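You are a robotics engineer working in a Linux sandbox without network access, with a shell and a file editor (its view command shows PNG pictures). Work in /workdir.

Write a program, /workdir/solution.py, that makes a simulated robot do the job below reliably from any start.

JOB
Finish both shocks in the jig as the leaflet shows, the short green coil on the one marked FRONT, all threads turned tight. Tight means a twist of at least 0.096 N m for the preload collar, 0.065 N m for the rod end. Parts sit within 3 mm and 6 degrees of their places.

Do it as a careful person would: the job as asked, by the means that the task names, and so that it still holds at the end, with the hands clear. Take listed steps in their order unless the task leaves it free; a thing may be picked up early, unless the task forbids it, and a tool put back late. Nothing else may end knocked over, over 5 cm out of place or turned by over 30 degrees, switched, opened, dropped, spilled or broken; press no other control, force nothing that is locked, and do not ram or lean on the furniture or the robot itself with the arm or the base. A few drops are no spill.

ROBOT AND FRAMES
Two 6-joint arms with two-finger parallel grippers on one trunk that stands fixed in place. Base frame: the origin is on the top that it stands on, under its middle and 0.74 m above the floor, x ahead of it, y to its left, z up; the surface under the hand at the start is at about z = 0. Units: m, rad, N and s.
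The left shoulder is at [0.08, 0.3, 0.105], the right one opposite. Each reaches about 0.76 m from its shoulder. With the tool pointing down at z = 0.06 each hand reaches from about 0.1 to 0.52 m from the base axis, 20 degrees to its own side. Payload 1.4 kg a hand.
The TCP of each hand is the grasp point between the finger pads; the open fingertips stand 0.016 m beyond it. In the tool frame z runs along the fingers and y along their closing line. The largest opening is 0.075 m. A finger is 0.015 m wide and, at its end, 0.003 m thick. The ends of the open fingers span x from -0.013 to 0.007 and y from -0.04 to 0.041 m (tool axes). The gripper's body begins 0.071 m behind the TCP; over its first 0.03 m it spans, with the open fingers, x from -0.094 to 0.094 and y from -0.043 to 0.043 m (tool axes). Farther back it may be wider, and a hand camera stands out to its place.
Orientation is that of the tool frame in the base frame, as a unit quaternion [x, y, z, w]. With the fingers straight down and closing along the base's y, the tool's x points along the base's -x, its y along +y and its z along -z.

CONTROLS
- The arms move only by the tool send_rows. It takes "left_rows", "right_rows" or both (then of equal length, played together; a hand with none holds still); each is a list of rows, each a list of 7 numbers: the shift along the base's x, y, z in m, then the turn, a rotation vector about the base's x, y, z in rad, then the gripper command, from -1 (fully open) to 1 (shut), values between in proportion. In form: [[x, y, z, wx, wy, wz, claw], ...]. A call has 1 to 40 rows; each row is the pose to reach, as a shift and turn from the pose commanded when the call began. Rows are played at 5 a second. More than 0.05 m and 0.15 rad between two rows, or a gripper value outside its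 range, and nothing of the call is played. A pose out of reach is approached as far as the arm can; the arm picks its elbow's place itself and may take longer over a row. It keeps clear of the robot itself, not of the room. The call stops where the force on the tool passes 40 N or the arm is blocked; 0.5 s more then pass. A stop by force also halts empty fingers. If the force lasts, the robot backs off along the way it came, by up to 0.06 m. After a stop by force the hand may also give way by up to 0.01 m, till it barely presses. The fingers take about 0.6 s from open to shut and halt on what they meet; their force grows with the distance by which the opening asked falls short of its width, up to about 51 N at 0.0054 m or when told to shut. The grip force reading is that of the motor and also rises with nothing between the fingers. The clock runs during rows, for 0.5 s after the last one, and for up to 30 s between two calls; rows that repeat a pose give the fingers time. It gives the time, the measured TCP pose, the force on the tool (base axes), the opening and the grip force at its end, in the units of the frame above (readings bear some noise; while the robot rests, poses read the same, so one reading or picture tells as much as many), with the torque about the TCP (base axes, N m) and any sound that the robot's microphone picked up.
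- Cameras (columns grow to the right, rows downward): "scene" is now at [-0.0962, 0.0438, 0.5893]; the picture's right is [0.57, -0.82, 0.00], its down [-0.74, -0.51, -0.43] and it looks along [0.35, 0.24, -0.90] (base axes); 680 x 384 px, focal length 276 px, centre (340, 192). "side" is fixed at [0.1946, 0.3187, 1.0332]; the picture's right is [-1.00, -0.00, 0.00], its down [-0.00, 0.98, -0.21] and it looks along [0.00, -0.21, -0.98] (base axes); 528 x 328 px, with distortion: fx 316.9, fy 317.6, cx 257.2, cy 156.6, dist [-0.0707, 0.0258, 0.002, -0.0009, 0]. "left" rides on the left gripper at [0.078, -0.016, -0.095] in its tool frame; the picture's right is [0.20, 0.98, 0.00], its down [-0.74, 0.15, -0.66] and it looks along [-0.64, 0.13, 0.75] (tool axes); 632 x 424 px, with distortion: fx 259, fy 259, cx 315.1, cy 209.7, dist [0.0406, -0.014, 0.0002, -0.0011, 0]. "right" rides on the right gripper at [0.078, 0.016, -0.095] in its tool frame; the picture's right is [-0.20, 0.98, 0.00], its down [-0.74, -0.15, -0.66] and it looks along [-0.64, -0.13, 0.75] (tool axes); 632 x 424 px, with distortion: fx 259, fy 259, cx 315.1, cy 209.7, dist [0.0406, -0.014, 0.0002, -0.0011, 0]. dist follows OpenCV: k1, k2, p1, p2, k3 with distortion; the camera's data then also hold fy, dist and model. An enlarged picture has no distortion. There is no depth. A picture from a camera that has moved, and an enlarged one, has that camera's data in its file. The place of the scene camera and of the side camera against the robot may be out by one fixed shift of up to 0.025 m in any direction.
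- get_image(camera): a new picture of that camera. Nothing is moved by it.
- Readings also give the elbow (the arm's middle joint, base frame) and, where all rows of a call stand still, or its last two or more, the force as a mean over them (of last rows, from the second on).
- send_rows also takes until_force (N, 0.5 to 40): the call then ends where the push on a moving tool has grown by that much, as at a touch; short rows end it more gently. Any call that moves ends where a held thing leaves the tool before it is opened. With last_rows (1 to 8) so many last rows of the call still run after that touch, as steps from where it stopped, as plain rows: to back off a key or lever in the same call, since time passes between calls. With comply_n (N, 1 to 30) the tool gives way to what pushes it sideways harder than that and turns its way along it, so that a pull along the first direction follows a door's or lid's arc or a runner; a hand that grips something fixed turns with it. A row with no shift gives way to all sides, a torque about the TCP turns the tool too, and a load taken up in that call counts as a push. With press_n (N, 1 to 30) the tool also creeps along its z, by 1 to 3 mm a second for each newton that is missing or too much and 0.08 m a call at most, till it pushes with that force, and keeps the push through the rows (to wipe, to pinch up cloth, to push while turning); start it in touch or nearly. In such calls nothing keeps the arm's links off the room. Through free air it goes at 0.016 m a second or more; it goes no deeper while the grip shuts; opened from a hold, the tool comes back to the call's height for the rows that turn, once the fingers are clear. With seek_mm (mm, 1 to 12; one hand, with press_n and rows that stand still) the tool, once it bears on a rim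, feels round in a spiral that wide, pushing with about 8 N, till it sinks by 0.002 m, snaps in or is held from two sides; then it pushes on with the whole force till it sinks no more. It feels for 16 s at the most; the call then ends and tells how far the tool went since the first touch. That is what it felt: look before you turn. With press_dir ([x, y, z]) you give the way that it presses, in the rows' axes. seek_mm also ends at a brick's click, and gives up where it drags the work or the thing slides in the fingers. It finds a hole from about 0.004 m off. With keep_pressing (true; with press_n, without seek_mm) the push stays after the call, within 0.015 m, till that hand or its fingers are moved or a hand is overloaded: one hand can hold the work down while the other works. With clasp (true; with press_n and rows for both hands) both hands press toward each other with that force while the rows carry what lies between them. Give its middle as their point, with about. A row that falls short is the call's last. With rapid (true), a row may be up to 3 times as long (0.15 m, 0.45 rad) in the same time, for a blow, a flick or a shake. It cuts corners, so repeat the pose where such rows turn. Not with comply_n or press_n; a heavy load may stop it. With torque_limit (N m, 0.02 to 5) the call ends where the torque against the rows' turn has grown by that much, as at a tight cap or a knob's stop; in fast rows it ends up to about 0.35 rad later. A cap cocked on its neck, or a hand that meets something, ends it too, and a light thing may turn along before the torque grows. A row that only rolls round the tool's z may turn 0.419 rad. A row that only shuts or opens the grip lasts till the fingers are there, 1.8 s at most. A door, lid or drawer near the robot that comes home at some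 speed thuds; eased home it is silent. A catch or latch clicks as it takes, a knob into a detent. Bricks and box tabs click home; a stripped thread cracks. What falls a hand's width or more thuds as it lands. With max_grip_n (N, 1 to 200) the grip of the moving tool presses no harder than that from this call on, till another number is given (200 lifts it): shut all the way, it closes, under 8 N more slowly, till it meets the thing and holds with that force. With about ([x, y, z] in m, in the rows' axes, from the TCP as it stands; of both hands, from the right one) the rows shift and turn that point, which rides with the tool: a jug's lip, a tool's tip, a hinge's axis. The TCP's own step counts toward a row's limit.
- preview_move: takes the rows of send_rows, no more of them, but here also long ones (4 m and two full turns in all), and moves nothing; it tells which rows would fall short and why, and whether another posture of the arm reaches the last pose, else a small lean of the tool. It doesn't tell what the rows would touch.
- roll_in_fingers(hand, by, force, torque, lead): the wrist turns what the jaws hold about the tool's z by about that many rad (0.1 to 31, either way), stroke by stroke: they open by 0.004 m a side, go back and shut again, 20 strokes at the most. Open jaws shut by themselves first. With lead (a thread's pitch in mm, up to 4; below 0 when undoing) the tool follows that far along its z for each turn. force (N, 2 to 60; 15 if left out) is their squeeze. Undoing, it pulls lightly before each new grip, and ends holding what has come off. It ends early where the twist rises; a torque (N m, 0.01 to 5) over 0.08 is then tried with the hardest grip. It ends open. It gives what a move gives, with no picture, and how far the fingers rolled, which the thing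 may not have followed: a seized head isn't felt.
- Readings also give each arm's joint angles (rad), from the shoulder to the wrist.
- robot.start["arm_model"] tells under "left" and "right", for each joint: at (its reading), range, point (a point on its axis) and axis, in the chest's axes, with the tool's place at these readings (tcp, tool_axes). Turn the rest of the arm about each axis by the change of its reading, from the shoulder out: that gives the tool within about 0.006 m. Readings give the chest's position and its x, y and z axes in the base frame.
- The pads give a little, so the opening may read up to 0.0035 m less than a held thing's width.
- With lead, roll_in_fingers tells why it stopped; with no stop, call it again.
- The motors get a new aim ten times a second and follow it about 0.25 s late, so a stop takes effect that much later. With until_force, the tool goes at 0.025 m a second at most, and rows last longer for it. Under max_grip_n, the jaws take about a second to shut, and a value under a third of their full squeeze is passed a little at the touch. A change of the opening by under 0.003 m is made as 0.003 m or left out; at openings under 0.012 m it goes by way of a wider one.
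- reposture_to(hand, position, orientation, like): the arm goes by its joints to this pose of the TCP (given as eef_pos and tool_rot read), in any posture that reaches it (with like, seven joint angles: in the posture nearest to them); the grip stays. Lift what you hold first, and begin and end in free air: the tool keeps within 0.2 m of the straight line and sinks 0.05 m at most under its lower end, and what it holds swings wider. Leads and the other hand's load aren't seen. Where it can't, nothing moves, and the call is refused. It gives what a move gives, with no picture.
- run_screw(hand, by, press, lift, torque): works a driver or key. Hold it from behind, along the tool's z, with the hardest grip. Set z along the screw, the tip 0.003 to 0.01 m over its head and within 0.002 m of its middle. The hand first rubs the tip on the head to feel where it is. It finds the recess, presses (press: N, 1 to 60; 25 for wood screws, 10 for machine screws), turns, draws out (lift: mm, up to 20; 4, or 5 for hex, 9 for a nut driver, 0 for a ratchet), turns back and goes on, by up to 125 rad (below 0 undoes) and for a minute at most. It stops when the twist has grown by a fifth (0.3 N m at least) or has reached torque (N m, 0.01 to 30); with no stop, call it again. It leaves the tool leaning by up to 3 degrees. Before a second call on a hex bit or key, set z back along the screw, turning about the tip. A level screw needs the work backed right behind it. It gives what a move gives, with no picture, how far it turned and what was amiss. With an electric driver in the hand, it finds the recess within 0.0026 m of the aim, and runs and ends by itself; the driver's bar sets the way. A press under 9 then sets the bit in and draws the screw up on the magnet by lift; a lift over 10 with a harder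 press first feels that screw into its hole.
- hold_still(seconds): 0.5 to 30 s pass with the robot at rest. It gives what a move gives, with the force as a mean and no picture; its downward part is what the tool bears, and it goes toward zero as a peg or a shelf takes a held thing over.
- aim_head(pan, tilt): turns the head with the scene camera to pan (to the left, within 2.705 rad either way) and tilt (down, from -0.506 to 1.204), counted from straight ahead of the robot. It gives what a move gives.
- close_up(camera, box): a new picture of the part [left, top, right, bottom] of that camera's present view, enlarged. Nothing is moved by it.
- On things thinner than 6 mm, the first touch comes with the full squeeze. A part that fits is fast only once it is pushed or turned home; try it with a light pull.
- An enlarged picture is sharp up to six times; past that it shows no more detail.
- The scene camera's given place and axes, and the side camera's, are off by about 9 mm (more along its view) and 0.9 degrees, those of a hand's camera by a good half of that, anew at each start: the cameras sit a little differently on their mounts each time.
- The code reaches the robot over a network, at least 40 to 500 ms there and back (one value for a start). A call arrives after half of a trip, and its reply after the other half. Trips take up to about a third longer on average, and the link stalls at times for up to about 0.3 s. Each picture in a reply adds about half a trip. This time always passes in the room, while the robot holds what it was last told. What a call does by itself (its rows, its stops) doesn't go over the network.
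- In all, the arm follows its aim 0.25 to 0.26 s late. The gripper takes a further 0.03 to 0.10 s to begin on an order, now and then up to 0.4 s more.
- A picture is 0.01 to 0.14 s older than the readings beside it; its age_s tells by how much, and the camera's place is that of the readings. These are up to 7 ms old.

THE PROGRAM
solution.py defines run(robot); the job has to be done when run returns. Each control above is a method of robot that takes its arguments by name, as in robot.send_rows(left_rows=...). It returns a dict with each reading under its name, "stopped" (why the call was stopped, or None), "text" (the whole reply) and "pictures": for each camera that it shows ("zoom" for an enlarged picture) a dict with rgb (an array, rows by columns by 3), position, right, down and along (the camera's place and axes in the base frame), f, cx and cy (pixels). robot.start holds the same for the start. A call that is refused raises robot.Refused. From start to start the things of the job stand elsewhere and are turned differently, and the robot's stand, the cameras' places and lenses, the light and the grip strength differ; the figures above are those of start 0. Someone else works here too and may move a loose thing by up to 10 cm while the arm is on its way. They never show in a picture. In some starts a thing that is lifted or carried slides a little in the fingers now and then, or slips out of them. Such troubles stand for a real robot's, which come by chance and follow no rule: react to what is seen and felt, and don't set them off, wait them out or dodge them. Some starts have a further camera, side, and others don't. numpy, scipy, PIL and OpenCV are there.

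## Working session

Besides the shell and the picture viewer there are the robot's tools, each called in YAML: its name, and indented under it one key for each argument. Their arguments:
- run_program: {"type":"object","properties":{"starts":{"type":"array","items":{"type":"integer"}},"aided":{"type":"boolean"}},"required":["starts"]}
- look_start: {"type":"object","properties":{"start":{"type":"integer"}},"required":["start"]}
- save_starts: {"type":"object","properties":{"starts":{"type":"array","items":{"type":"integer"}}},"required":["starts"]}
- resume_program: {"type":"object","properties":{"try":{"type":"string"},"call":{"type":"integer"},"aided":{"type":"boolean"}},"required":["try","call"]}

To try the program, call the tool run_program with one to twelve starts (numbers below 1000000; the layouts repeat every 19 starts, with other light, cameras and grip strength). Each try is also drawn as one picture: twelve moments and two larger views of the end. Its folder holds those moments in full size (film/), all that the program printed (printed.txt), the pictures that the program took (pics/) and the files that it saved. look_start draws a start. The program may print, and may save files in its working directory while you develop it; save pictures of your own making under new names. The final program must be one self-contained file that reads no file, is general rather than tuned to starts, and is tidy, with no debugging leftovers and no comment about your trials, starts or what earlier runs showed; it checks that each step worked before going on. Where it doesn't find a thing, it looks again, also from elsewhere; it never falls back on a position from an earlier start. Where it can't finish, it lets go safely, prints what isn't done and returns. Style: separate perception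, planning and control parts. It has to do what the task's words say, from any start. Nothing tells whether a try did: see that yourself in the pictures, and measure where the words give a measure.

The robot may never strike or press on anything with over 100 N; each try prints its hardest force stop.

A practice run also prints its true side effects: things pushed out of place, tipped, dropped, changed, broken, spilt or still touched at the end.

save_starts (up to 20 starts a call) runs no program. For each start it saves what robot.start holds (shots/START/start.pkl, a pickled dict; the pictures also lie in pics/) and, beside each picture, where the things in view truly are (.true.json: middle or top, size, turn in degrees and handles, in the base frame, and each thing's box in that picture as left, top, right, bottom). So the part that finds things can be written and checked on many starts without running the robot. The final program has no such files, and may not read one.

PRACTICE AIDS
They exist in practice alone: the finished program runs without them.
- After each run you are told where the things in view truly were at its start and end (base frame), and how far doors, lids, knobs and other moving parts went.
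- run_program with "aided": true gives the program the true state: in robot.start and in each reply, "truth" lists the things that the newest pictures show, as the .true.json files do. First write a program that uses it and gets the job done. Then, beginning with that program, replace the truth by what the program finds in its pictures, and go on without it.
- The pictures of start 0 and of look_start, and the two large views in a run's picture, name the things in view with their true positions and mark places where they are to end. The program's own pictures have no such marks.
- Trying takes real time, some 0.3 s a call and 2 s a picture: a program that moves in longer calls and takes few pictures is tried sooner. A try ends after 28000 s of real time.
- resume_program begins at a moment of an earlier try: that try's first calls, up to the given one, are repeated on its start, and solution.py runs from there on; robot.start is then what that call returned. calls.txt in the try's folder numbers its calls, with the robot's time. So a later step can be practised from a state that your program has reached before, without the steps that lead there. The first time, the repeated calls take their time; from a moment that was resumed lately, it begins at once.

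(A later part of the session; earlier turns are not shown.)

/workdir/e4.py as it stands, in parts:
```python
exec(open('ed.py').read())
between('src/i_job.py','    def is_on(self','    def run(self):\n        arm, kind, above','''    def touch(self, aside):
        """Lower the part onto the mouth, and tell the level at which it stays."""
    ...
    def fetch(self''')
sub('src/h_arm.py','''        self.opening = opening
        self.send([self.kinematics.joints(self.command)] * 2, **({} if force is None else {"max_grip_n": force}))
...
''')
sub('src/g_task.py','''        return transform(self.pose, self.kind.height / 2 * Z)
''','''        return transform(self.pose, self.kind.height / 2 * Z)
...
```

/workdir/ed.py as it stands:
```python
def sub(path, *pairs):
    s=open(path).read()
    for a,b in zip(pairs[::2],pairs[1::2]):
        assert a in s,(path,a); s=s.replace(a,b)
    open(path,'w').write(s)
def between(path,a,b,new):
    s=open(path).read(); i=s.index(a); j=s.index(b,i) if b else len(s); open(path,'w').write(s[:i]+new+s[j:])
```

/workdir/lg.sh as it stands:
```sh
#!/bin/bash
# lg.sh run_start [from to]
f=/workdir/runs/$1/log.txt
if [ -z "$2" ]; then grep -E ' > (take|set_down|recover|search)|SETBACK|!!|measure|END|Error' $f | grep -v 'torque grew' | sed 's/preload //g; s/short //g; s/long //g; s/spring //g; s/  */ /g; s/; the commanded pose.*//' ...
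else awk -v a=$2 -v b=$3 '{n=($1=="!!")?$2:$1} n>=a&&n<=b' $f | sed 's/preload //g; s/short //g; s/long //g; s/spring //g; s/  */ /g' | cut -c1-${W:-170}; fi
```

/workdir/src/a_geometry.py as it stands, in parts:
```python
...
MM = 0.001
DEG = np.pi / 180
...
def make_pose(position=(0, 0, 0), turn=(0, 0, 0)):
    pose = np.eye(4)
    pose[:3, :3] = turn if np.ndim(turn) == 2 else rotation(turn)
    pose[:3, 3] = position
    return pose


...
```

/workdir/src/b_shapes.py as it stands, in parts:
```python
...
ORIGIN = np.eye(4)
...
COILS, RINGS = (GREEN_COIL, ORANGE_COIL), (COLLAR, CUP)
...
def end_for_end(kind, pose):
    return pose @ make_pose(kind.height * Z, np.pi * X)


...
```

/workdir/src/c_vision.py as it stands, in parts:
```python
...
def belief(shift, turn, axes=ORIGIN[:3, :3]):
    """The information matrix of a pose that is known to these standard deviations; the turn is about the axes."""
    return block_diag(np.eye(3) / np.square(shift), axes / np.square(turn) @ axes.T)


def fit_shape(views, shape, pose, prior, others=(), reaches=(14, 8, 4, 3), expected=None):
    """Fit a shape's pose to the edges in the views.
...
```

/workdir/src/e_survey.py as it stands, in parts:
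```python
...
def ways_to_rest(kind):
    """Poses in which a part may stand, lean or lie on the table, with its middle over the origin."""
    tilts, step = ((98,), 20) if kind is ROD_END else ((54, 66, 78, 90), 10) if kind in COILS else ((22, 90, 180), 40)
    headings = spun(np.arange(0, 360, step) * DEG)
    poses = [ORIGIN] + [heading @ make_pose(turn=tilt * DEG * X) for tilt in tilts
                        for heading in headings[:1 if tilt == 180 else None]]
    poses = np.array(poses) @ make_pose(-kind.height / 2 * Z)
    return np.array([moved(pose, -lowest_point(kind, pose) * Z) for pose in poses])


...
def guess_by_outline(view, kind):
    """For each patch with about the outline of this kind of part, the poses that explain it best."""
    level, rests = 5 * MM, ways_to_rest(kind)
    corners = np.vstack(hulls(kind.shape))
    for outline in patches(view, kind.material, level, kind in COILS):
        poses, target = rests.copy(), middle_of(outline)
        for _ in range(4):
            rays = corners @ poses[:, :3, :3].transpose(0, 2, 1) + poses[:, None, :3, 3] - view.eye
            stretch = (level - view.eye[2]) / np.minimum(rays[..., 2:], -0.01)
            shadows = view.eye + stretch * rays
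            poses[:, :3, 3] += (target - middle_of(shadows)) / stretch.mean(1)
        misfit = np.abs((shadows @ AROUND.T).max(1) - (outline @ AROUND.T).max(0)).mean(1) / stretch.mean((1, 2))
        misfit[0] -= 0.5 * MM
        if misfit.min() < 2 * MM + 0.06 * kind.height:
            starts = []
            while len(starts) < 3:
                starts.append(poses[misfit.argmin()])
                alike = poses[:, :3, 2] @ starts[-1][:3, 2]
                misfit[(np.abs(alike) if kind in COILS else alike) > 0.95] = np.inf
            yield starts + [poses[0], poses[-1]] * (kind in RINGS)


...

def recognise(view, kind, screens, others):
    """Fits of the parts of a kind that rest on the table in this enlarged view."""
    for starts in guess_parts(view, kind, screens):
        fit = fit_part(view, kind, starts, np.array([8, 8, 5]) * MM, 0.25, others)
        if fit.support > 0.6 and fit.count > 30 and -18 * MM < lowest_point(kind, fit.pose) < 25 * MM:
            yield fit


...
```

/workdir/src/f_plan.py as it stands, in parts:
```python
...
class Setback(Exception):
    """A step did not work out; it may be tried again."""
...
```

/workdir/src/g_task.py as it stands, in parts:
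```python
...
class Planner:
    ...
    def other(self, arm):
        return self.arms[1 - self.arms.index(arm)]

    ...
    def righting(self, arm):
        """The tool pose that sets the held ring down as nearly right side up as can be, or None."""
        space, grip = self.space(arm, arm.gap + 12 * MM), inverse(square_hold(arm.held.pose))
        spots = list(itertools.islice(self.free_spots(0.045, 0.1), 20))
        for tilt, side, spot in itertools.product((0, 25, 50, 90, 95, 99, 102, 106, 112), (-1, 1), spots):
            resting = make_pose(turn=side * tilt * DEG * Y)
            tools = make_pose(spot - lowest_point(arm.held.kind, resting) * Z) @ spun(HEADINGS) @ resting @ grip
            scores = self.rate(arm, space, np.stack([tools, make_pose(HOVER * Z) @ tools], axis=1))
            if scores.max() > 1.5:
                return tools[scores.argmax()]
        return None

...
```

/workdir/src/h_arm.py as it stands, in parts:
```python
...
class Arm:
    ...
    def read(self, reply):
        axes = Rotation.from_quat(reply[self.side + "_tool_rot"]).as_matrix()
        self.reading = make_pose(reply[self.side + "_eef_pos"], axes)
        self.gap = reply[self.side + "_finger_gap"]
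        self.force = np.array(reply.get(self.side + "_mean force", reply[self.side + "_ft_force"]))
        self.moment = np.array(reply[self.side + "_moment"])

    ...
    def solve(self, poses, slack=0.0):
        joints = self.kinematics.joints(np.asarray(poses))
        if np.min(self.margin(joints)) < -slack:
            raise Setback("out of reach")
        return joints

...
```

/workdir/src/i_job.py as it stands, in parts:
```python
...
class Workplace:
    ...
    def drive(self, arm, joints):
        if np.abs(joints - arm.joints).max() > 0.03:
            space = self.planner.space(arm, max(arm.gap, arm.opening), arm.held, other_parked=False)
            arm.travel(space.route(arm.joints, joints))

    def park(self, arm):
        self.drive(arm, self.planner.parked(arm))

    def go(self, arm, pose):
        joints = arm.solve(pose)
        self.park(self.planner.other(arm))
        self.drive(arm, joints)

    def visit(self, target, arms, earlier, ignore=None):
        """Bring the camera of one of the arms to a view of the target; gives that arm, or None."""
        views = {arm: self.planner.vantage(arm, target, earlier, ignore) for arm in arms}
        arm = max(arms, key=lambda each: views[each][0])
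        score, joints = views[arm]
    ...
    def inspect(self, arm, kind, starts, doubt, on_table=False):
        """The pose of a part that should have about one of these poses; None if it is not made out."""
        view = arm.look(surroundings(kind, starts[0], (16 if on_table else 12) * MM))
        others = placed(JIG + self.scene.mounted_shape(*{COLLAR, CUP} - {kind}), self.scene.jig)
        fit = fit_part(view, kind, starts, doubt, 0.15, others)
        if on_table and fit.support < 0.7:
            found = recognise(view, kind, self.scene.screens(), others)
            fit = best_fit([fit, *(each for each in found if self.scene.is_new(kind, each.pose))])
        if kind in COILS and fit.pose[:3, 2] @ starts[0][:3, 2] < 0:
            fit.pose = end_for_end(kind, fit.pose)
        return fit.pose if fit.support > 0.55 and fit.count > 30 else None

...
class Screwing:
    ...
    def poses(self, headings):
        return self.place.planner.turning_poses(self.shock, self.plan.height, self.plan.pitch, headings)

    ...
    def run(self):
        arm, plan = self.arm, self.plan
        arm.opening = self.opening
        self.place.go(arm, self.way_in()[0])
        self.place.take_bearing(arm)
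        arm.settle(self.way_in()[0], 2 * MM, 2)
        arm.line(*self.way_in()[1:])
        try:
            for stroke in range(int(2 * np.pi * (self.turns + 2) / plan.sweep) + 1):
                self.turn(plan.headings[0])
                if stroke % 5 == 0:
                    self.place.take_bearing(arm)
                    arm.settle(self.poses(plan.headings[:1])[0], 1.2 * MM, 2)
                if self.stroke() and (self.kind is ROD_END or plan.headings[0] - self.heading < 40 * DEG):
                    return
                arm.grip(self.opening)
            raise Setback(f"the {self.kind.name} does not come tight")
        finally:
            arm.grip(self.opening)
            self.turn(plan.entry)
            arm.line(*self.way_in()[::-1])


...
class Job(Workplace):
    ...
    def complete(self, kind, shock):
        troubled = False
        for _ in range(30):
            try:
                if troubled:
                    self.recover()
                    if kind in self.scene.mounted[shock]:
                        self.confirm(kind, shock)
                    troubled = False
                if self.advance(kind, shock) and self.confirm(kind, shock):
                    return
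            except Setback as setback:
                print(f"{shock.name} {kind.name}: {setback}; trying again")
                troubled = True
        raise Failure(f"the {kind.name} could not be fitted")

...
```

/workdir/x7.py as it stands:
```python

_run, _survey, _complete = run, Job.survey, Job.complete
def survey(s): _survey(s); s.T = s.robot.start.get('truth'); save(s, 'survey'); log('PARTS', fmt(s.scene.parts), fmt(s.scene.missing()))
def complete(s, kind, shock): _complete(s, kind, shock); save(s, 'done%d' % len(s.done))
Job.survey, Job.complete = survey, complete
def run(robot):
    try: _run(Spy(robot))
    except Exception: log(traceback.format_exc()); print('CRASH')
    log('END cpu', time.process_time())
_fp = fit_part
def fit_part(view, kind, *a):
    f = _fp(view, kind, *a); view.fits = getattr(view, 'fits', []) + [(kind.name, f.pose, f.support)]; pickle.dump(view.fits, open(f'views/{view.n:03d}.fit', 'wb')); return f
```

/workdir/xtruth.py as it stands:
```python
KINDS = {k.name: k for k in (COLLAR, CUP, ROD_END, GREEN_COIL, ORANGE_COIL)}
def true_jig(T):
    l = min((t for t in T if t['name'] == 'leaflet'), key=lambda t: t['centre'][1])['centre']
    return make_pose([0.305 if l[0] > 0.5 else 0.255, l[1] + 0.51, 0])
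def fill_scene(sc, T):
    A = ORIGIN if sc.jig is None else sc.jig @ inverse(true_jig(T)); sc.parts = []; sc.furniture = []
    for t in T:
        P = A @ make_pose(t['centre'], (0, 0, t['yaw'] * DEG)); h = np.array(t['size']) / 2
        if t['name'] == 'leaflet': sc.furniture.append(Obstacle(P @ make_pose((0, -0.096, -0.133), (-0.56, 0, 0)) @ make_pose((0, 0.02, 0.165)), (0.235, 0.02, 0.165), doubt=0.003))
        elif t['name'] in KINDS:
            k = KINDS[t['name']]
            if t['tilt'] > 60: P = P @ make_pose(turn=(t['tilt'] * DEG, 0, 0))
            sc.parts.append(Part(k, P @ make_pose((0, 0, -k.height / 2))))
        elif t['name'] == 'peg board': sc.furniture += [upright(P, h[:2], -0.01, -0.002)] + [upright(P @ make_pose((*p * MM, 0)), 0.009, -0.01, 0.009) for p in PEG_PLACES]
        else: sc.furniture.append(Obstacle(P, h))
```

```bash
cd /workdir && python3 - <<'E'
exec(open('ed.py').read())
sub('src/e_survey.py','yield starts + [poses[0], poses[-1]] * (kind in RINGS)','yield starts + [poses[0]] * (kind in RINGS)',
'((22, 90, 180), 40)','((22, 90), 40)',
'''    poses = [ORIGIN] + [heading @ make_pose(turn=tilt * DEG * X) for tilt in tilts
                        for heading in headings[:1 if tilt == 180 else None]]''','''    poses = [ORIGIN] + [heading @ make_pose(turn=tilt * DEG * X) for tilt in tilts for heading in headings]''',
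'''def recognise(view''','''def either_way_up(view, kind, fit, others):
    """The same fit, or that of the ring turned over if that is clearly better."""
    if kind not in RINGS or fit.support < 0.4:
        return fit
    turned = fit_shape([view], kind.shape, end_for_end(kind, fit.pose), belief(3 * MM, 0.1), others, (6, 3, 3))
    return turned if turned.support > fit.support + 0.07 else fit


def recognise(view''',
'''0.25, others)
        if fit.support''','''0.25, others)
        fit = either_way_up(view, kind, fit, others)
        if fit.support''')
sub('src/h_arm.py','''        if on_table and fit.support < 0.7:''','''        if on_table:
            fit = either_way_up(view, kind, fit, others)
        if on_table and fit.support < 0.7:''',
'''        joints = arm.solve(pose)
        self.park(self.planner.other(arm))
        self.drive(arm, joints)
''','''        try:
            self.park(self.planner.other(arm))
            self.drive(arm, arm.solve(pose))
        except Setback:
            self.planner.mishaps.append(pose)
            raise
''')
sub('src/g_task.py','''            if scores.max() > 1.5:
                return tools[scores.argmax()]''','''            if scores.max() > 1.8:
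                return tools[scores.argmax()]''')
E
cat t10.py | cut -c1-220; (python3 t10.py 0 1 2 3 4 5 6 7 8 > /tmp/a1 2>&1 & python3 t10.py 9 10 11 12 13 14 15 16 17 18 > /tmp/a2 2>&1; wait); cat /tmp/a1 /tmp/a2 | cut -c1-250
```

```text
exec(open('dv.py').read())
import json,types
exec(open('xtruth.py').read())
def mk(n):
    rb=types.SimpleNamespace(start=pickle.load(open(f'shots/{n}/start.pkl','rb')));T={}
    for f in glob.glob(f'shots/{n}/pics/*.true.json'):
        d=json.load(open(f));d=d if isinstance(d,list) else d.get('things',d)
        for t in d:T[t['name'],tuple(t['centre'])]=t
    T=list(T.values());arms=[Arm(rb,h) for h in ('left','right')];sc=Scene(Calibration([a.model for a in arms]));sc.calibration.jig=true_jig(T);fill_scene(sc,T);sc.floor=-1;sc.limits[:]=.62,.53,.5
    return sc,Planner(sc,arms),T
if __name__=='__main__':
  for n in map(int,sys.argv[1:]):
    sc,pl,T=mk(n);out=[];t0=time.time()
    for step in range(4):
        for shock in SHOCKS:
            kind=list(shock.seats)[step];c=[p for p in sc.parts if p.kind is kind]
            P=[p for p in (pl.pick(p,shock) for p in c) if p]
            if not P: out.append('%s NONE%d'%(kind.name[-3:],len(c))+''.join(str((p.centre*1000).round()) for p in c))
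            else:
                p=max(P,key=lambda p:p.score);sc.parts.remove(p.part);H=inverse(p.tool)@p.pose;o='%s %s%.1f/%d'%(kind.name[-3:]+('' if p.direct else '%d'%(p.opening*1000)),p.arm.side[0],p.score,np.arctan2(-H[0,2],-H[2,2]
                if not p.direct:
                    p.arm.pick=p;p.arm.gap=p.opening-.008;p.arm.held=Part(kind,H);R=pl.relay(p.arm,shock)@H;p.arm.held=None;p=pl.pick(Part(kind,R),shock);H=inverse(p.tool)@p.pose
                    o+='>%s%.1f/%d%s'%(p.arm.side[0],p.score,np.arctan2(-H[0,2],-H[2,2])/DEG,'' if p.direct else 'NO')
                out.append(o)
            sc.mounted[shock].append(kind)
            if step in (0,3):
                sw=lambda:getattr(pl.strokes(kind,shock),'sweep',0)/DEG
                if sw()<55:
                    b=pl.blocker(shock,lambda:sw()>55);out[-1]+='[%d %s]'%(sw(),b and b.part.kind.name[:5])
                    if b:
                        sc.parts.remove(b.part);b.arm.pick=b;b.arm.gap=b.opening-.008;b.arm.held=Part(b.part.kind,inverse(b.tool)@b.pose);sc.parts.append(Part(b.part.kind,pl.relay(b.arm,FRONT)@b.arm.held.pose));b.arm.hel
                out[-1]+='(%d)'%sw()
    print(n,' | '.join(out),'%.0fs'%(time.time()-t0),flush=True)
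0 lar l4.2/29(130) | lar l4.1/29(70) | oil l4.3/29 | oil l4.2/29 | cup l4.2/20 | cup r4.2/29 | end23 r2.0/132>r4.0/92(200) | end31 l1.2/-99>r3.9/-67(149) 25s
1 lar r4.2/29(110) | lar r3.6/20(59) | oil l4.2/40 | oil r4.3/29 | cup l4.2/29 | cup r3.7/40 | end l3.9/-67(170) | end22 l2.4/140>r3.9/-59(140) 13s
2 lar l4.2/20(119) | lar r4.0/20[0 short](220) | oil l4.0/-70 | oil l4.0/29 | cup l3.8/29 | cup l2.3/50 | end r4.0/-59(210) | end r3.2/92(150) 31s
3 lar l4.2/29(110) | lar r4.2/20(110) | oil l3.6/-59 | oil35 l2.8/-80>l3.8/70 | cup l4.2/29 | cup l4.1/40 | end l3.7/-67(200) | end23 l2.7/100>r3.9/-59(150) 40s
4 lar l4.2/29(130) | lar r4.2/29(210) | oil l3.6/-70 | oil l3.6/70 | cup l4.2/29 | cup r4.2/29 | end l3.9/-67(200) | end l1.9/84(149) 10s
5 lar l4.1/40(210) | lar r4.0/20(80) | oil r4.2/29 | oil r4.2/29 | cup l4.2/29 | cup r3.2/-19 | end r3.6/92(170) | end l3.7/100(169) 8s
6 lar l4.2/29(90) | lar r4.1/40(110) | oil l4.3/29 | oil r4.2/40 | cup l4.2/29 | cup l4.1/29 | end23 l2.9/116>r3.8/92(170) | end34 l-1.3/6>r3.9/-59(140) 20s
7 lar l4.2/29(110) | lar l4.2/29(90) | oil l4.3/29 | oil r4.3/29 | cup l4.2/29 | cup l4.0/29 | end l3.6/92(170) | end23 r2.4/-84>r3.9/-67(140) 11s
8 lar r4.1/40(130) | lar r4.1/40(200) | oil l4.3/29 | oil l4.3/29 | cup l4.1/40 | cup r3.5/40 | end r3.9/92(200) | end23 r2.8/132>r3.9/91(149) 11s
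9 lar l4.2/29(80) | lar r4.2/29[0 short](119) | oil l4.2/29 | oil l4.2/40 | cup r4.2/29 | cup r4.2/29 | end31 l1.9/140>l3.8/92(150) | end19 r1.4/-84>r3.9/-59(149) 24s
10 lar l4.2/29(110) | lar r4.1/29(110) | oil r3.9/70 | oil r3.5/-59 | cup l4.2/29 | cup r4.2/29 | end l3.9/-59(170) | end l3.4/92(140) 8s
11 lar l4.2/29(110) | lar l4.1/40(80) | oil l4.3/29 | oil r4.3/29 | cup l4.2/29 | cup l3.8/29 | end r3.7/92(170) | end23 r2.8/108>l3.8/92(140) 17s
12 lar l4.2/29(60) | lar r4.1/40(80) | oil l4.3/29 | oil l4.2/29 | cup r4.2/29 | cup r4.2/29 | end l3.9/-59(200) | end l3.2/68(150) 10s
13 lar r4.2/29(200) | lar39 l-0.4/-9>r4.1/20(130) | oil l4.2/29 | oil l3.8/80 | cup l4.2/29 | cup l4.1/40 | end l3.6/92(170) | end23 l2.5/-99>l4.0/92(169) 20s
14 lar l4.2/20(100) | lar l3.7/29(100) | oil l4.2/29 | oil l4.1/29 | cup r4.1/40 | cup l3.2/29 | end r3.9/-59(200) | end l3.5/84(149) 8s
15 lar r4.1/40(120) | lar r3.9/29(60) | oil35 r2.6/-70>l3.8/70 | oil l4.2/40 | cup l4.2/29 | cup r3.2/-19 | end r2.8/-59(170) | end22 r2.0/124>l3.9/91(169) 17s
16 lar l4.2/29(110) | lar r4.1/29(90) | oil l4.3/29 | oil l4.2/40 | cup l4.2/29 | cup r4.2/29 | end23 l2.5/-107>l3.9/-67(170) | end22 l1.8/140>l3.8/92(140) 18s
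17 lar l4.2/29(110) | lar r4.2/29(110) | oil l4.2/40 | oil l3.7/80 | cup l4.2/29 | cup r3.8/9 | end r3.8/92(170) | end23 l2.2/-67>r3.9/-59(140) 13s
18 lar l4.2/29[0 long ](110) | lar r4.2/29[50 short](110) | oil l4.3/29 | oil l4.2/29 | cup l4.2/29 | cup r3.7/40 | end r3.7/84(170) | end r3.8/-67(140) 10sTraceback (most recent call last):
  File "<stdin>", line 19, in <module>
  File "<string>", line 4, in sub
AssertionError: ('src/h_arm.py', '        if on_table and fit.support < 0.7:')
```

```bash
cd /workdir && grep -c either_way_up src/*.py | grep -v ":0"; python3 - <<'E'
exec(open('ed.py').read())
sub('src/i_job.py','''        if on_table and fit.support < 0.7:''','''        if on_table:
            fit = either_way_up(view, kind, fit, others)
        if on_table and fit.support < 0.7:''',
'''        joints = arm.solve(pose)
        self.park(self.planner.other(arm))
        self.drive(arm, joints)
''','''        try:
            joints = arm.solve(pose)
            self.park(self.planner.other(arm))
            self.drive(arm, joints)
        except Setback:
            self.planner.mishaps.append(pose)
            raise
''',
'''            raise Setback(f"the {self.kind.name} does not come tight")''','''            raise Setback(f"the {self.kind.name} does not come tight")''',
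'''        troubled = False
        for _ in range(30):''','''        troubled, setbacks = False, []
        for _ in range(40):''',
'''                print(f"{shock.name} {kind.name}: {setback}; trying again")
''','''                setbacks.append(str(setback))
                if setbacks.count(str(setback)) > 7:
                    raise
                print(f"{shock.name} {kind.name}: {setback}; trying again")
''')
sub('src/g_task.py','''            if scores.max() > 1.5:
                return tools[scores.argmax()]''','''            if scores.max() > 1.8:
                return tools[scores.argmax()]''')
E
./mk.sh xtruth.py xjob.py x7.py
```

```text
src/e_survey.py:2
```

run_program:
  starts: [44,45,51,53,49,50,52,54,55]
  aided: true

```text
start 44: the program ran to its end; ended at 1561 s after 802 calls; force stops 0; side effects: none; picture: runs/034_start44/film.png
truly, at the start (base frame, m): short green coil middle [0.23, -0.138, 0.042], turned -79.0 degrees; spring cup middle [0.349, -0.126, 0.006], turned 154.0 degrees; long orange coil middle [0.307, 0.175, 0.05], turned -117.0 degrees; spring cup middle [0.313, 0.301, 0.006], turned -99.0 degrees; preload collar middle [0.252, 0.009, 0.005], turned 72.0 degrees; rod end middle [0.344, -0.01, 0.006], turned 35.0 degrees; preload collar middle [0.177, 0.214, 0.005], turned -10.0 degrees; rod end middle [0.366, 0.235, 0.006], turned 89.0 degrees; stripped gear middle [0.309, -0.335, 0.02], turned -90.0 degrees; gear board middle [0.265, -0.335, 0.011], turned -90.0 degrees; peg board middle [0.285, 0.188, 0.01], turned -90.0 degrees; new gear middle [0.221, -0.335, 0.02], turned -90.0 degrees; mug middle [0.57, 0.4, 0.048], turned 130.0 degrees; leaflet middle [0.529, -0.5, 0.133],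 turned -90.0 degrees; peg board middle [0.198, -0.172, 0.01], turned -79.0 degrees; leaflet middle [0.534, -0.008, 0.133], turned -87.0 degrees
truly, at the end (base frame, m): short green coil middle [0.305, 0.052, 0.075], turned -19.0 degrees; spring cup middle [0.305, 0.052, 0.112], turned 151.0 degrees; long orange coil middle [0.305, -0.032, 0.083], turned -146.0 degrees; spring cup middle [0.305, -0.032, 0.128], turned 147.0 degrees; preload collar middle [0.305, 0.052, 0.036], turned 61.0 degrees; rod end middle [0.305, -0.032, 0.148], turned 159.0 degrees; preload collar middle [0.305, -0.032, 0.036], turned -79.0 degrees; rod end middle [0.305, 0.052, 0.132], turned 23.0 degrees; stripped gear middle [0.309, -0.335, 0.02], turned -90.0 degrees; new gear middle [0.221, -0.335, 0.02], turned -90.0 degrees; gear board middle [0.265, -0.335, 0.011], turned -90.0 degrees; peg board middle [0.285, 0.188, 0.01], turned -90.0 degrees; peg board middle [0.198, -0.171, 0.01], turned -79.0 degrees; leaflet middle [0.529, -0.5, 0.133], turned -90.0 degrees; mug middle [0.57, 0.4, 0.048], turned 130.0 degrees; scrap tray middle [0.332, -0.67, 0.012], turned -90.0 degrees
FRONT preload collar: the preload collar can't be made out in the fingers; trying again
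REAR rod end: the rod end is not where it was; trying again
Both shocks are finished.

start 45: the program ran to its end; ended at 1299 s after 649 calls; force stops 0; side effects: none; picture: runs/034_start45/film.png
truly, at the start (base frame, m): short green coil middle [0.316, -0.135, 0.042], turned -99.0 degrees; spring cup middle [0.237, -0.136, 0.017], turned 179.0 degrees; long orange coil middle [0.223, 0.166, 0.05], turned -119.0 degrees; spring cup middle [0.153, -0.056, 0.006], turned 157.0 degrees; preload collar middle [0.143, -0.143, 0.005], turned 51.0 degrees; rod end middle [0.216, -0.27, 0.006], turned 16.0 degrees; preload collar middle [0.355, 0.149, 0.005], turned -34.0 degrees; rod end middle [0.281, 0.277, 0.006], turned 0.0 degrees; stripped gear middle [0.309, -0.335, 0.02], turned -90.0 degrees; gear board middle [0.265, -0.335, 0.011], turned -90.0 degrees; new gear middle [0.221, -0.335, 0.02], turned -90.0 degrees; mug middle [0.57, 0.4, 0.048], turned 130.0 degrees; peg board middle [0.274, -0.155, 0.01], turned -99.0 degrees; leaflet middle [0.529, -0.5, 0.133], turned -90.0 degrees; peg board middle [0.177, 0.161, 0.01], turned -119.0 degrees; leaflet middle [0.535, 0.02, 0.133], turned -100.0 degrees
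truly, at the end (base frame, m): short green coil middle [0.305, 0.052, 0.075], turned -101.0 degrees; spring cup middle [0.305, -0.032, 0.128], turned -99.0 degrees; long orange coil middle [0.305, -0.032, 0.083], turned -134.0 degrees; spring cup middle [0.305, 0.052, 0.112], turned -103.0 degrees; preload collar middle [0.305, 0.052, 0.036], turned 132.0 degrees; rod end middle [0.305, -0.032, 0.148], turned 159.0 degrees; preload collar middle [0.305, -0.032, 0.036], turned -113.0 degrees; rod end middle [0.305, 0.052, 0.132], turned -68.0 degrees; stripped gear middle [0.309, -0.335, 0.02], turned -90.0 degrees; new gear middle [0.221, -0.335, 0.02], turned -90.0 degrees; gear board middle [0.265, -0.335, 0.011], turned -90.0 degrees; peg board middle [0.274, -0.155, 0.01], turned -99.0 degrees; peg board middle [0.177, 0.16, 0.01], turned -120.0 degrees; leaflet middle [0.529, -0.5, 0.133], turned -90.0 degrees; mug middle [0.57, 0.4, 0.048], turned 130.0 degrees; scrap tray middle [0.332, -0.67, 0.012], turned -90.0 degrees
Both shocks are finished.

start 51: the program ran to its end; ended at 1597 s after 744 calls; force stops 0; side effects: none; picture: runs/034_start51/film.png
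truly, at the start (base frame, m): short green coil middle [0.247, -0.088, 0.034], turned 3.0 degrees; spring cup middle [0.137, -0.14, 0.006], turned -113.0 degrees; long orange coil middle [0.424, 0.158, 0.013], turned 163.0 degrees; spring cup middle [0.174, -0.086, 0.006], turned 118.0 degrees; preload collar middle [0.391, -0.204, 0.005], turned -172.0 degrees; rod end middle [0.369, -0.012, 0.006], turned -29.0 degrees; preload collar middle [0.48, 0.175, 0.005], turned -8.0 degrees; rod end middle [0.141, 0.175, 0.006], turned -30.0 degrees; peg board middle [0.285, -0.268, 0.01], turned -90.0 degrees; mug middle [0.57, 0.3, 0.048], turned 130.0 degrees; stripped gear middle [0.309, -0.435, 0.02], turned -90.0 degrees; gear board middle [0.265, -0.435, 0.011], turned -90.0 degrees; peg board middle [0.295, 0.079, 0.01], turned -100.0 degrees; leaflet middle [0.556, -0.072, 0.133], turned -87.0 degrees; leaflet middle [0.529, -0.6, 0.133], turned -90.0 degrees
truly, at the end (base frame, m): short green coil middle [0.305, -0.048, 0.075], turned -6.0 degrees; spring cup middle [0.305, -0.132, 0.128], turned -37.0 degrees; long orange coil middle [0.304, -0.132, 0.083], turned -146.0 degrees; spring cup middle [0.305, -0.048, 0.112], turned -144.0 degrees; preload collar middle [0.305, -0.048, 0.036], turned 133.0 degrees; rod end middle [0.305, -0.132, 0.148], turned 138.0 degrees; preload collar middle [0.305, -0.132, 0.037], turned -171.0 degrees; rod end middle [0.305, -0.048, 0.132], turned 38.0 degrees; peg board middle [0.285, -0.268, 0.01], turned -90.0 degrees; stripped gear middle [0.309, -0.435, 0.02], turned -90.0 degrees; gear board middle [0.265, -0.435, 0.011], turned -90.0 degrees; peg board middle [0.295, 0.079, 0.01], turned -100.0 degrees; mug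 middle [0.57, 0.3, 0.048], turned 130.0 degrees; leaflet middle [0.529, -0.6, 0.133], turned -90.0 degrees; leaflet middle [0.556, -0.072, 0.133], turned -87.0 degrees
REAR rod end: the rod end is not on its thread; trying again
Both shocks are finished.

start 53: the program ran to its end; ended at 1613 s after 811 calls; force stops 0; side effects: none; picture: runs/034_start53/film.png
truly, at the start (base frame, m): short green coil middle [0.343, -0.208, 0.013], turned -116.0 degrees; spring cup middle [0.153, -0.253, 0.006], turned -130.0 degrees; long orange coil middle [0.351, 0.2, 0.042], turned 129.0 degrees; spring cup middle [0.215, -0.102, 0.006], turned -132.0 degrees; preload collar middle [0.225, -0.224, 0.009], turned -49.0 degrees; rod end middle [0.396, -0.359, 0.006], turned -57.0 degrees; preload collar middle [0.186, 0.236, 0.005], turned -81.0 degrees; rod end middle [0.224, 0.109, 0.014], turned -170.0 degrees; peg board middle [0.286, -0.281, 0.01], turned -87.0 degrees; stripped gear middle [0.309, -0.435, 0.02], turned -90.0 degrees; gear board middle [0.265, -0.435, 0.011], turned -90.0 degrees; new gear middle [0.221, -0.435, 0.02], turned -90.0 degrees; mug middle [0.57, 0.3, 0.048], turned 130.0 degrees; leaflet middle [0.472, -0.102, 0.133], turned -88.0 degrees; peg board middle [0.27, 0.102, 0.01], turned -96.0 degrees; leaflet middle [0.529, -0.6, 0.133], turned -90.0 degrees
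truly, at the end (base frame, m): short green coil middle [0.305, -0.049, 0.075], turned -118.0 degrees; spring cup middle [0.305, -0.132, 0.128], turned 176.0 degrees; long orange coil middle [0.305, -0.132, 0.083], turned 40.0 degrees; spring cup middle [0.305, -0.049, 0.112], turned -79.0 degrees; preload collar middle [0.305, -0.048, 0.036], turned 43.0 degrees; rod end middle [0.305, -0.048, 0.132], turned 18.0 degrees; preload collar middle [0.305, -0.132, 0.036], turned -173.0 degrees; rod end middle [0.305, -0.132, 0.148], turned 6.0 degrees; peg board middle [0.286, -0.281, 0.01], turned -87.0 degrees; stripped gear middle [0.309, -0.435, 0.02], turned -90.0 degrees; gear board middle [0.265, -0.435, 0.011], turned -90.0 degrees; peg board middle [0.27, 0.102, 0.01], turned -96.0 degrees; leaflet middle [0.472, -0.102, 0.133], turned -88.0 degrees; mug middle [0.57, 0.3, 0.048], turned 130.0 degrees; leaflet middle [0.529, -0.6, 0.133], turned -90.0 degrees
FRONT preload collar: the preload collar is not where it was; trying again
REAR rod end: the rod end is not where it was; trying again
Both shocks are finished.

start 49: the program ran to its end; ended at 1520 s after 703 calls; force stops 0; side effects: none; picture: runs/034_start49/film.png
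truly, at the start (base frame, m): short green coil middle [0.323, -0.141, 0.042], turned -90.0 degrees; spring cup middle [0.388, -0.05, 0.006], turned -89.0 degrees; long orange coil middle [0.241, 0.114, 0.05], turned -50.0 degrees; spring cup middle [0.213, 0.343, 0.006], turned -76.0 degrees; preload collar middle [0.1, -0.14, 0.005], turned 41.0 degrees; rod end middle [0.183, -0.039, 0.006], turned 83.0 degrees; preload collar middle [0.393, 0.11, 0.005], turned -67.0 degrees; rod end middle [0.169, -0.138, 0.006], turned 50.0 degrees; stripped gear middle [0.309, -0.335, 0.02], turned -90.0 degrees; gear board middle [0.265, -0.335, 0.011], turned -90.0 degrees; peg board middle [0.285, -0.168, 0.01], turned -90.0 degrees; new gear middle [0.221, -0.335, 0.02], turned -90.0 degrees; mug middle [0.57, 0.4, 0.048], turned 130.0 degrees; leaflet middle [0.529, -0.5, 0.133], turned -90.0 degrees; leaflet middle [0.546, 0.081, 0.133], turned -94.0 degrees; peg board middle [0.208, 0.073, 0.01], turned -106.0 degrees
truly, at the end (base frame, m): short green coil middle [0.306, 0.052, 0.075], turned -76.0 degrees; spring cup middle [0.305, 0.052, 0.112], turned -33.0 degrees; long orange coil middle [0.305, -0.032, 0.083], turned -70.0 degrees; spring cup middle [0.305, -0.032, 0.128], turned -179.0 degrees; preload collar middle [0.305, -0.032, 0.036], turned 142.0 degrees; rod end middle [0.305, -0.032, 0.148], turned 22.0 degrees; preload collar middle [0.305, 0.052, 0.037], turned -47.0 degrees; rod end middle [0.305, 0.052, 0.132], turned 111.0 degrees; stripped gear middle [0.309, -0.335, 0.02], turned -90.0 degrees; new gear middle [0.221, -0.335, 0.02], turned -90.0 degrees; gear board middle [0.265, -0.335, 0.011], turned -90.0 degrees; peg board middle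 [0.285, -0.167, 0.01], turned -90.0 degrees; leaflet middle [0.529, -0.5, 0.133], turned -90.0 degrees; peg board middle [0.208, 0.073, 0.01], turned -106.0 degrees; mug middle [0.57, 0.4, 0.048], turned 130.0 degrees; leaflet middle [0.546, 0.081, 0.133], turned -94.0 degrees
REAR preload collar: the preload collar is not where it was; trying again
Both shocks are finished.

start 50: the program ran to its end; ended at 1357 s after 669 calls; force stops 0; side effects: none; picture: runs/034_start50/film.png
truly, at the start (base frame, m): short green coil middle [0.331, -0.037, 0.034], turned 163.0 degrees; spring cup middle [0.165, -0.009, 0.006], turned 94.0 degrees; long orange coil middle [0.323, 0.132, 0.042], turned 177.0 degrees; spring cup middle [0.196, 0.091, 0.006], turned 51.0 degrees; preload collar middle [0.112, -0.03, 0.005], turned -145.0 degrees; rod end middle [0.341, -0.092, 0.006], turned -82.0 degrees; preload collar middle [0.094, 0.125, 0.005], turned 123.0 degrees; rod end middle [0.117, 0.206, 0.006], turned 7.0 degrees; mug middle [0.52, 0.4, 0.048], turned 130.0 degrees; stripped gear middle [0.259, -0.335, 0.02], turned -90.0 degrees; peg board middle [0.235, -0.168, 0.01], turned -90.0 degrees; peg board middle [0.235, 0.188, 0.01], turned -90.0 degrees; gear board middle [0.215, -0.335, 0.011], turned -90.0 degrees; leaflet middle [0.493, 0.061, 0.133], turned -97.0 degrees; leaflet middle [0.484, -0.5, 0.133], turned -91.0 degrees
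truly, at the end (base frame, m): short green coil middle [0.255, 0.053, 0.075], turned 174.0 degrees; spring cup middle [0.255, 0.053, 0.112], turned -3.0 degrees; long orange coil middle [0.255, -0.033, 0.083], turned -169.0 degrees; spring cup middle [0.255, -0.032, 0.129], turned 29.0 degrees; preload collar middle [0.255, 0.052, 0.036], turned -66.0 degrees; rod end middle [0.255, 0.052, 0.132], turned -97.0 degrees; preload collar middle [0.255, -0.032, 0.037], turned 2.0 degrees; rod end middle [0.117, 0.206, 0.006], turned 7.0 degrees; stripped gear middle [0.259, -0.335, 0.02], turned -90.0 degrees; gear board middle [0.215, -0.335, 0.011], turned -90.0 degrees; peg board middle [0.235, 0.188, 0.01], turned -90.0 degrees; peg board middle [0.235, -0.168, 0.01], turned -90.0 degrees; leaflet middle [0.484, -0.5, 0.133], turned -91.0 degrees; mug middle [0.52, 0.4, 0.048], turned 130.0 degrees; leaflet middle [0.493, 0.061, 0.133], turned -97.0 degrees; scrap tray middle [0.282, -0.67, 0.012], turned -90.0 degrees
REAR rod end: out of reach; trying again
REAR rod end: out of reach; trying again
REAR rod end: out of reach; trying again
REAR rod end: out of reach; trying again
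REAR rod end: out of reach; trying again
REAR rod end: out of reach; trying again
REAR rod end: out of reach; trying again
Stopped: out of reach.
Not done: REAR rod end.

start 52: the program ran to its end; ended at 440 s after 235 calls; force stops 0; side effects: none; picture: runs/034_start52/film.png
truly, at the start (base frame, m): short green coil middle [0.363, 0.082, 0.034], turned -127.0 degrees; spring cup middle [0.245, -0.121, 0.014], turned 90.0 degrees; long orange coil middle [0.292, 0.324, 0.05], turned -82.0 degrees; spring cup middle [0.161, 0.168, 0.006], turned -80.0 degrees; preload collar middle [0.259, 0.2, 0.005], turned -1.0 degrees; rod end middle [0.166, 0.1, 0.006], turned -11.0 degrees; preload collar middle [0.179, 0.022, 0.005], turned 69.0 degrees; rod end middle [0.256, 0.137, 0.006], turned -14.0 degrees; stripped gear middle [0.309, -0.235, 0.02], turned -90.0 degrees; leaflet middle [0.529, -0.4, 0.133], turned -90.0 degrees; peg board middle [0.258, 0.292, 0.01], turned -82.0 degrees; gear board middle [0.265, -0.235, 0.011], turned -90.0 degrees; new gear middle [0.221, -0.235, 0.02], turned -90.0 degrees; leaflet middle [0.538, 0.128, 0.133], turned -100.0 degrees; peg board middle [0.293, -0.1, 0.01], turned -61.0 degrees; mug middle [0.57, 0.5, 0.048], turned 130.0 degrees
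truly, at the end (base frame, m): short green coil middle [0.363, 0.082, 0.034], turned -127.0 degrees; spring cup middle [0.245, -0.121, 0.014], turned 90.0 degrees; long orange coil middle [0.292, 0.324, 0.05], turned -82.0 degrees; spring cup middle [0.161, 0.168, 0.006], turned -80.0 degrees; preload collar middle [0.305, 0.068, 0.041], turned 29.0 degrees; rod end middle [0.166, 0.1, 0.006], turned -11.0 degrees; preload collar middle [0.305, 0.152, 0.037], turned 159.0 degrees; rod end middle [0.256, 0.137, 0.006], turned -14.0 degrees; peg board middle [0.258, 0.292, 0.01], turned -82.0 degrees; stripped gear middle [0.309, -0.235, 0.02], turned -90.0 degrees; new gear middle [0.221, -0.235, 0.02], turned -90.0 degrees; gear board middle [0.265, -0.235, 0.011], turned -90.0 degrees; leaflet middle [0.529, -0.4, 0.133], turned -90.0 degrees; peg board middle [0.293, -0.1, 0.01], turned -61.0 degrees; scrap tray middle [0.332, -0.57, 0.012], turned -90.0 degrees; leaflet middle [0.538, 0.128, 0.133], turned -100.0 degrees
Stopped: there is no room to turn the preload collar.
Not done: REAR preload collar, FRONT short green coil, REAR long orange coil, FRONT spring cup, REAR spring cup, FRONT rod end, REAR rod end.

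start 54: the program ran to its end; ended at 1881 s after 883 calls; force stops 1, the hardest at 40 N; side effects: none; picture: runs/034_start54/film.png
truly, at the start (base frame, m): short green coil middle [0.287, -0.104, 0.042], turned -98.0 degrees; spring cup middle [0.134, -0.124, 0.006], turned 73.0 degrees; long orange coil middle [0.42, 0.266, 0.042], turned -113.0 degrees; spring cup middle [0.119, 0.056, 0.006], turned -120.0 degrees; preload collar middle [0.311, -0.241, 0.005], turned -22.0 degrees; rod end middle [0.289, 0.116, 0.006], turned -18.0 degrees; preload collar middle [0.242, -0.023, 0.005], turned 2.0 degrees; rod end middle [0.224, 0.289, 0.006], turned -88.0 degrees; stripped gear middle [0.309, -0.335, 0.02], turned -90.0 degrees; gear board middle [0.265, -0.335, 0.011], turned -90.0 degrees; peg board middle [0.285, 0.188, 0.01], turned -90.0 degrees; new gear middle [0.221, -0.335, 0.02], turned -90.0 degrees; mug middle [0.57, 0.4, 0.048], turned 130.0 degrees; peg board middle [0.275, -0.146, 0.01], turned -80.0 degrees; leaflet middle [0.529, -0.5, 0.133], turned -90.0 degrees; leaflet middle [0.487, 0.014, 0.133], turned -96.0 degrees
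truly, at the end (base frame, m): short green coil middle [0.305, 0.052, 0.075], turned -106.0 degrees; spring cup middle [0.305, 0.052, 0.112], turned 160.0 degrees; long orange coil middle [0.305, -0.032, 0.083], turned -107.0 degrees; spring cup middle [0.305, -0.032, 0.128], turned 158.0 degrees; preload collar middle [0.305, -0.032, 0.037], turned -77.0 degrees; rod end middle [0.115, -0.116, 0.014], turned 125.0 degrees; preload collar middle [0.305, 0.052, 0.037], turned -19.0 degrees; rod end middle [0.305, 0.052, 0.132], turned -68.0 degrees; stripped gear middle [0.309, -0.335, 0.02], turned -90.0 degrees; new gear middle [0.221, -0.335, 0.02], turned -90.0 degrees; gear board middle [0.265, -0.335, 0.011], turned -90.0 degrees; peg board middle [0.285, 0.188, 0.01], turned -90.0 degrees; peg board middle [0.275, -0.146, 0.01], turned -80.0 degrees; leaflet middle [0.529, -0.5, 0.133], turned -90.0 degrees; mug middle [0.57, 0.4, 0.048], turned 130.0 degrees; scrap tray middle [0.332, -0.67, 0.012], turned -90.0 degrees
FRONT rod end: the rod end is not where it was; trying again
FRONT rod end: out of reach; trying again
FRONT rod end: the rod end can't be made out in the fingers; trying again
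FRONT rod end: the rod end is not where it was; trying again
Stopped: no rod end was found.
Not done: FRONT rod end, REAR rod end.

start 55: the program ran to its end; ended at 1617 s after 673 calls; force stops 0; side effects: none; picture: runs/034_start55/film.png
truly, at the start (base frame, m): short green coil middle [0.321, -0.183, 0.042], turned 151.0 degrees; spring cup middle [0.341, -0.072, 0.006], turned 138.0 degrees; long orange coil middle [0.211, 0.24, 0.013], turned -21.0 degrees; spring cup middle [0.171, -0.089, 0.006], turned -58.0 degrees; preload collar middle [0.242, 0.035, 0.005], turned -136.0 degrees; rod end middle [0.365, -0.013, 0.006], turned -172.0 degrees; preload collar middle [0.359, 0.107, 0.005], turned -95.0 degrees; rod end middle [0.25, -0.055, 0.006], turned -114.0 degrees; stripped gear middle [0.309, -0.335, 0.02], turned -90.0 degrees; gear board middle [0.265, -0.335, 0.011], turned -90.0 degrees; peg board middle [0.294, -0.173, 0.01], turned -83.0 degrees; new gear middle [0.221, -0.335, 0.02], turned -90.0 degrees; mug middle [0.57, 0.4, 0.048], turned 130.0 degrees; leaflet middle [0.529, -0.5, 0.133], turned -90.0 degrees; leaflet middle [0.526, 0.054, 0.133], turned -90.0 degrees; peg board middle [0.155, 0.144, 0.01], turned -110.0 degrees
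truly, at the end (base frame, m): short green coil middle [0.305, 0.052, 0.075], turned -142.0 degrees; spring cup middle [0.305, -0.032, 0.128], turned 174.0 degrees; long orange coil middle [0.305, -0.033, 0.083], turned -148.0 degrees; spring cup middle [0.305, 0.052, 0.112], turned -32.0 degrees; preload collar middle [0.305, 0.052, 0.036], turned -168.0 degrees; rod end middle [0.305, -0.032, 0.148], turned 9.0 degrees; preload collar middle [0.305, -0.032, 0.036], turned -86.0 degrees; rod end middle [0.305, 0.052, 0.132], turned -121.0 degrees; stripped gear middle [0.309, -0.335, 0.02], turned -90.0 degrees; new gear middle [0.221, -0.335, 0.02], turned -90.0 degrees; gear board middle [0.265, -0.335, 0.011], turned -90.0 degrees; peg board middle [0.294, -0.173, 0.01], turned -83.0 degrees; peg board middle [0.155, 0.144, 0.01], turned -110.0 degrees; leaflet middle [0.529, -0.5, 0.133], turned -90.0 degrees; mug middle [0.57, 0.4, 0.048], turned 130.0 degrees; leaflet middle [0.526, 0.054, 0.133], turned -90.0 degrees
Both shocks are finished.
```

```bash
cd /workdir; ./lg.sh 034_start50 | tail -22 | head -12; echo; ./lg.sh 034_start52 | tail -5; W=200 ./lg.sh 034_start52 225 240 | grep strokes | head -5; grep PARTS runs/034_start52/log.txt | sed 's/preload //g; s/spring //g; s/  */ /g' | cut -c1-600; echo; ./lg.sh 034_start54 | tail -42
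```

```text
 650 > recover t=1303
 651 > search [0.12 0.21 0.01] 0.1200 8 t=1304
 654 > take Pick(right rod end<[115. 220.9 8.5] z[ 0.11 -0.98 -0.15]> 1.80 th-52 w23 True) t=1307
 !! 656 send_rows None ["right hand out of reach, approached as far as the arm can: row 21 (row 21: the arm would meet the robot's
 656 SETBACK in take: out of reach
 656 > recover t=1318
 657 > take Pick(left rod end<[115. 220.9 8.5] z[ 0.11 -0.98 -0.15]> 1.62 th68 w23 True) t=1319
 !! 659 send_rows None ["left hand out of reach, approached as far as the arm can: row 14 (row 14: the arm would meet the robot's 
 659 SETBACK in take: out of reach
 659 > recover t=1328
 660 > take Pick(right rod end<[115. 220.9 8.5] z[ 0.11 -0.98 -0.15]> 1.38 th-52 w23 True) t=1330
 !! 662 send_rows None ["right hand out of reach, approached as far as the arm can: row 21 (row 21: the arm would meet the robot's

73 > search [0.31 0.11 0. ] 0.3000 22 t=102
 94 > take Pick(left collar<[186.4 18.1 2.5] z[-0.01 0.01 1. ]> 4.31 th20 w39 True) t=129
 209 measure collar FRONT -> 0.0007
 209 > take Pick(left collar<[266.7 196.5 1.4] z[-0. 0.01 1. ]> 3.70 th29 w39 True) t=387
END cpu 24.060001484
 234 strokes collar REAR -> None
 234 strokes collar REAR -> None
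 234 strokes collar REAR -> None
 234 strokes collar REAR -> None
 234 strokes collar REAR -> None
PARTS [collar<[266.7 196.5 1.4] z[-0. 0.01 1. ]>, collar<[186.4 18.1 2.5] z[-0.01 0.01 1. ]>, cup<[168.5 164.8 2. ] z[0. 0.01 1. ]>, rod end<[177.1 109.6 8.7] z[-0.21 -0.97 -0.13]>, rod end<[270.5 145.8 7.5] z[-0.27 -0.95 -0.12]>, long orange coil<[307.1 322.4 4.2] z[0.03 0.02 1. ]>, short green coil<[372.9 84. 0.2] z[0.01 0.01 1. ]>, cup<[ 250.2 -122.2 8.3] z[ 0.01 -0. 1. ]>] []

 !! 812 send_rows None ['stops so far: 1, the hardest at 40 N']
 !! 815 send_rows None ['stops so far: 1, the hardest at 40 N']
 !! 818 send_rows None ['stops so far: 1, the hardest at 40 N']
 !! 820 send_rows None ['stops so far: 1, the hardest at 40 N']
 !! 821 send_rows None ['stops so far: 1, the hardest at 40 N']
 !! 824 send_rows None ['stops so far: 1, the hardest at 40 N']
 !! 825 send_rows None ['stops so far: 1, the hardest at 40 N']
 !! 827 send_rows None ['stops so far: 1, the hardest at 40 N']
 !! 828 send_rows None ['stops so far: 1, the hardest at 40 N']
 !! 830 send_rows None ['stops so far: 1, the hardest at 40 N']
 !! 833 send_rows None ['stops so far: 1, the hardest at 40 N']
 !! 834 send_rows None ['stops so far: 1, the hardest at 40 N']
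 !! 836 send_rows None ['stops so far: 1, the hardest at 40 N']
 !! 837 send_rows None ['stops so far: 1, the hardest at 40 N']
 !! 840 send_rows None ['stops so far: 1, the hardest at 40 N']
 !! 841 send_rows None ['stops so far: 1, the hardest at 40 N']
 !! 843 send_rows None ['stops so far: 1, the hardest at 40 N']
 !! 846 send_rows None ['stops so far: 1, the hardest at 40 N']
 !! 847 send_rows None ['stops so far: 1, the hardest at 40 N']
 !! 849 send_rows None ['stops so far: 1, the hardest at 40 N']
 !! 850 send_rows None ['stops so far: 1, the hardest at 40 N']
 !! 853 send_rows None ['stops so far: 1, the hardest at 40 N']
 !! 855 send_rows None ['stops so far: 1, the hardest at 40 N']
 !! 858 send_rows None ['stops so far: 1, the hardest at 40 N']
 !! 859 send_rows None ['stops so far: 1, the hardest at 40 N']
 !! 861 send_rows None ['stops so far: 1, the hardest at 40 N']
 !! 862 send_rows None ['stops so far: 1, the hardest at 40 N']
 !! 864 send_rows None ['stops so far: 1, the hardest at 40 N']
 !! 865 send_rows None ['stops so far: 1, the hardest at 40 N']
 !! 867 send_rows None ['stops so far: 1, the hardest at 40 N']
 !! 868 send_rows None ['stops so far: 1, the hardest at 40 N']
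 !! 870 send_rows None ['stops so far: 1, the hardest at 40 N']
 !! 871 send_rows None ['stops so far: 1, the hardest at 40 N']
 !! 873 send_rows None ['stops so far: 1, the hardest at 40 N']
 !! 874 send_rows None ['stops so far: 1, the hardest at 40 N']
 !! 876 send_rows None ['stops so far: 1, the hardest at 40 N']
 !! 877 send_rows None ['stops so far: 1, the hardest at 40 N']
 !! 879 send_rows None ['stops so far: 1, the hardest at 40 N']
 !! 880 send_rows None ['stops so far: 1, the hardest at 40 N']
 !! 882 send_rows None ['stops so far: 1, the hardest at 40 N']
 !! 883 send_rows None ['stops so far: 1, the hardest at 40 N']
END cpu 103.814771313
```

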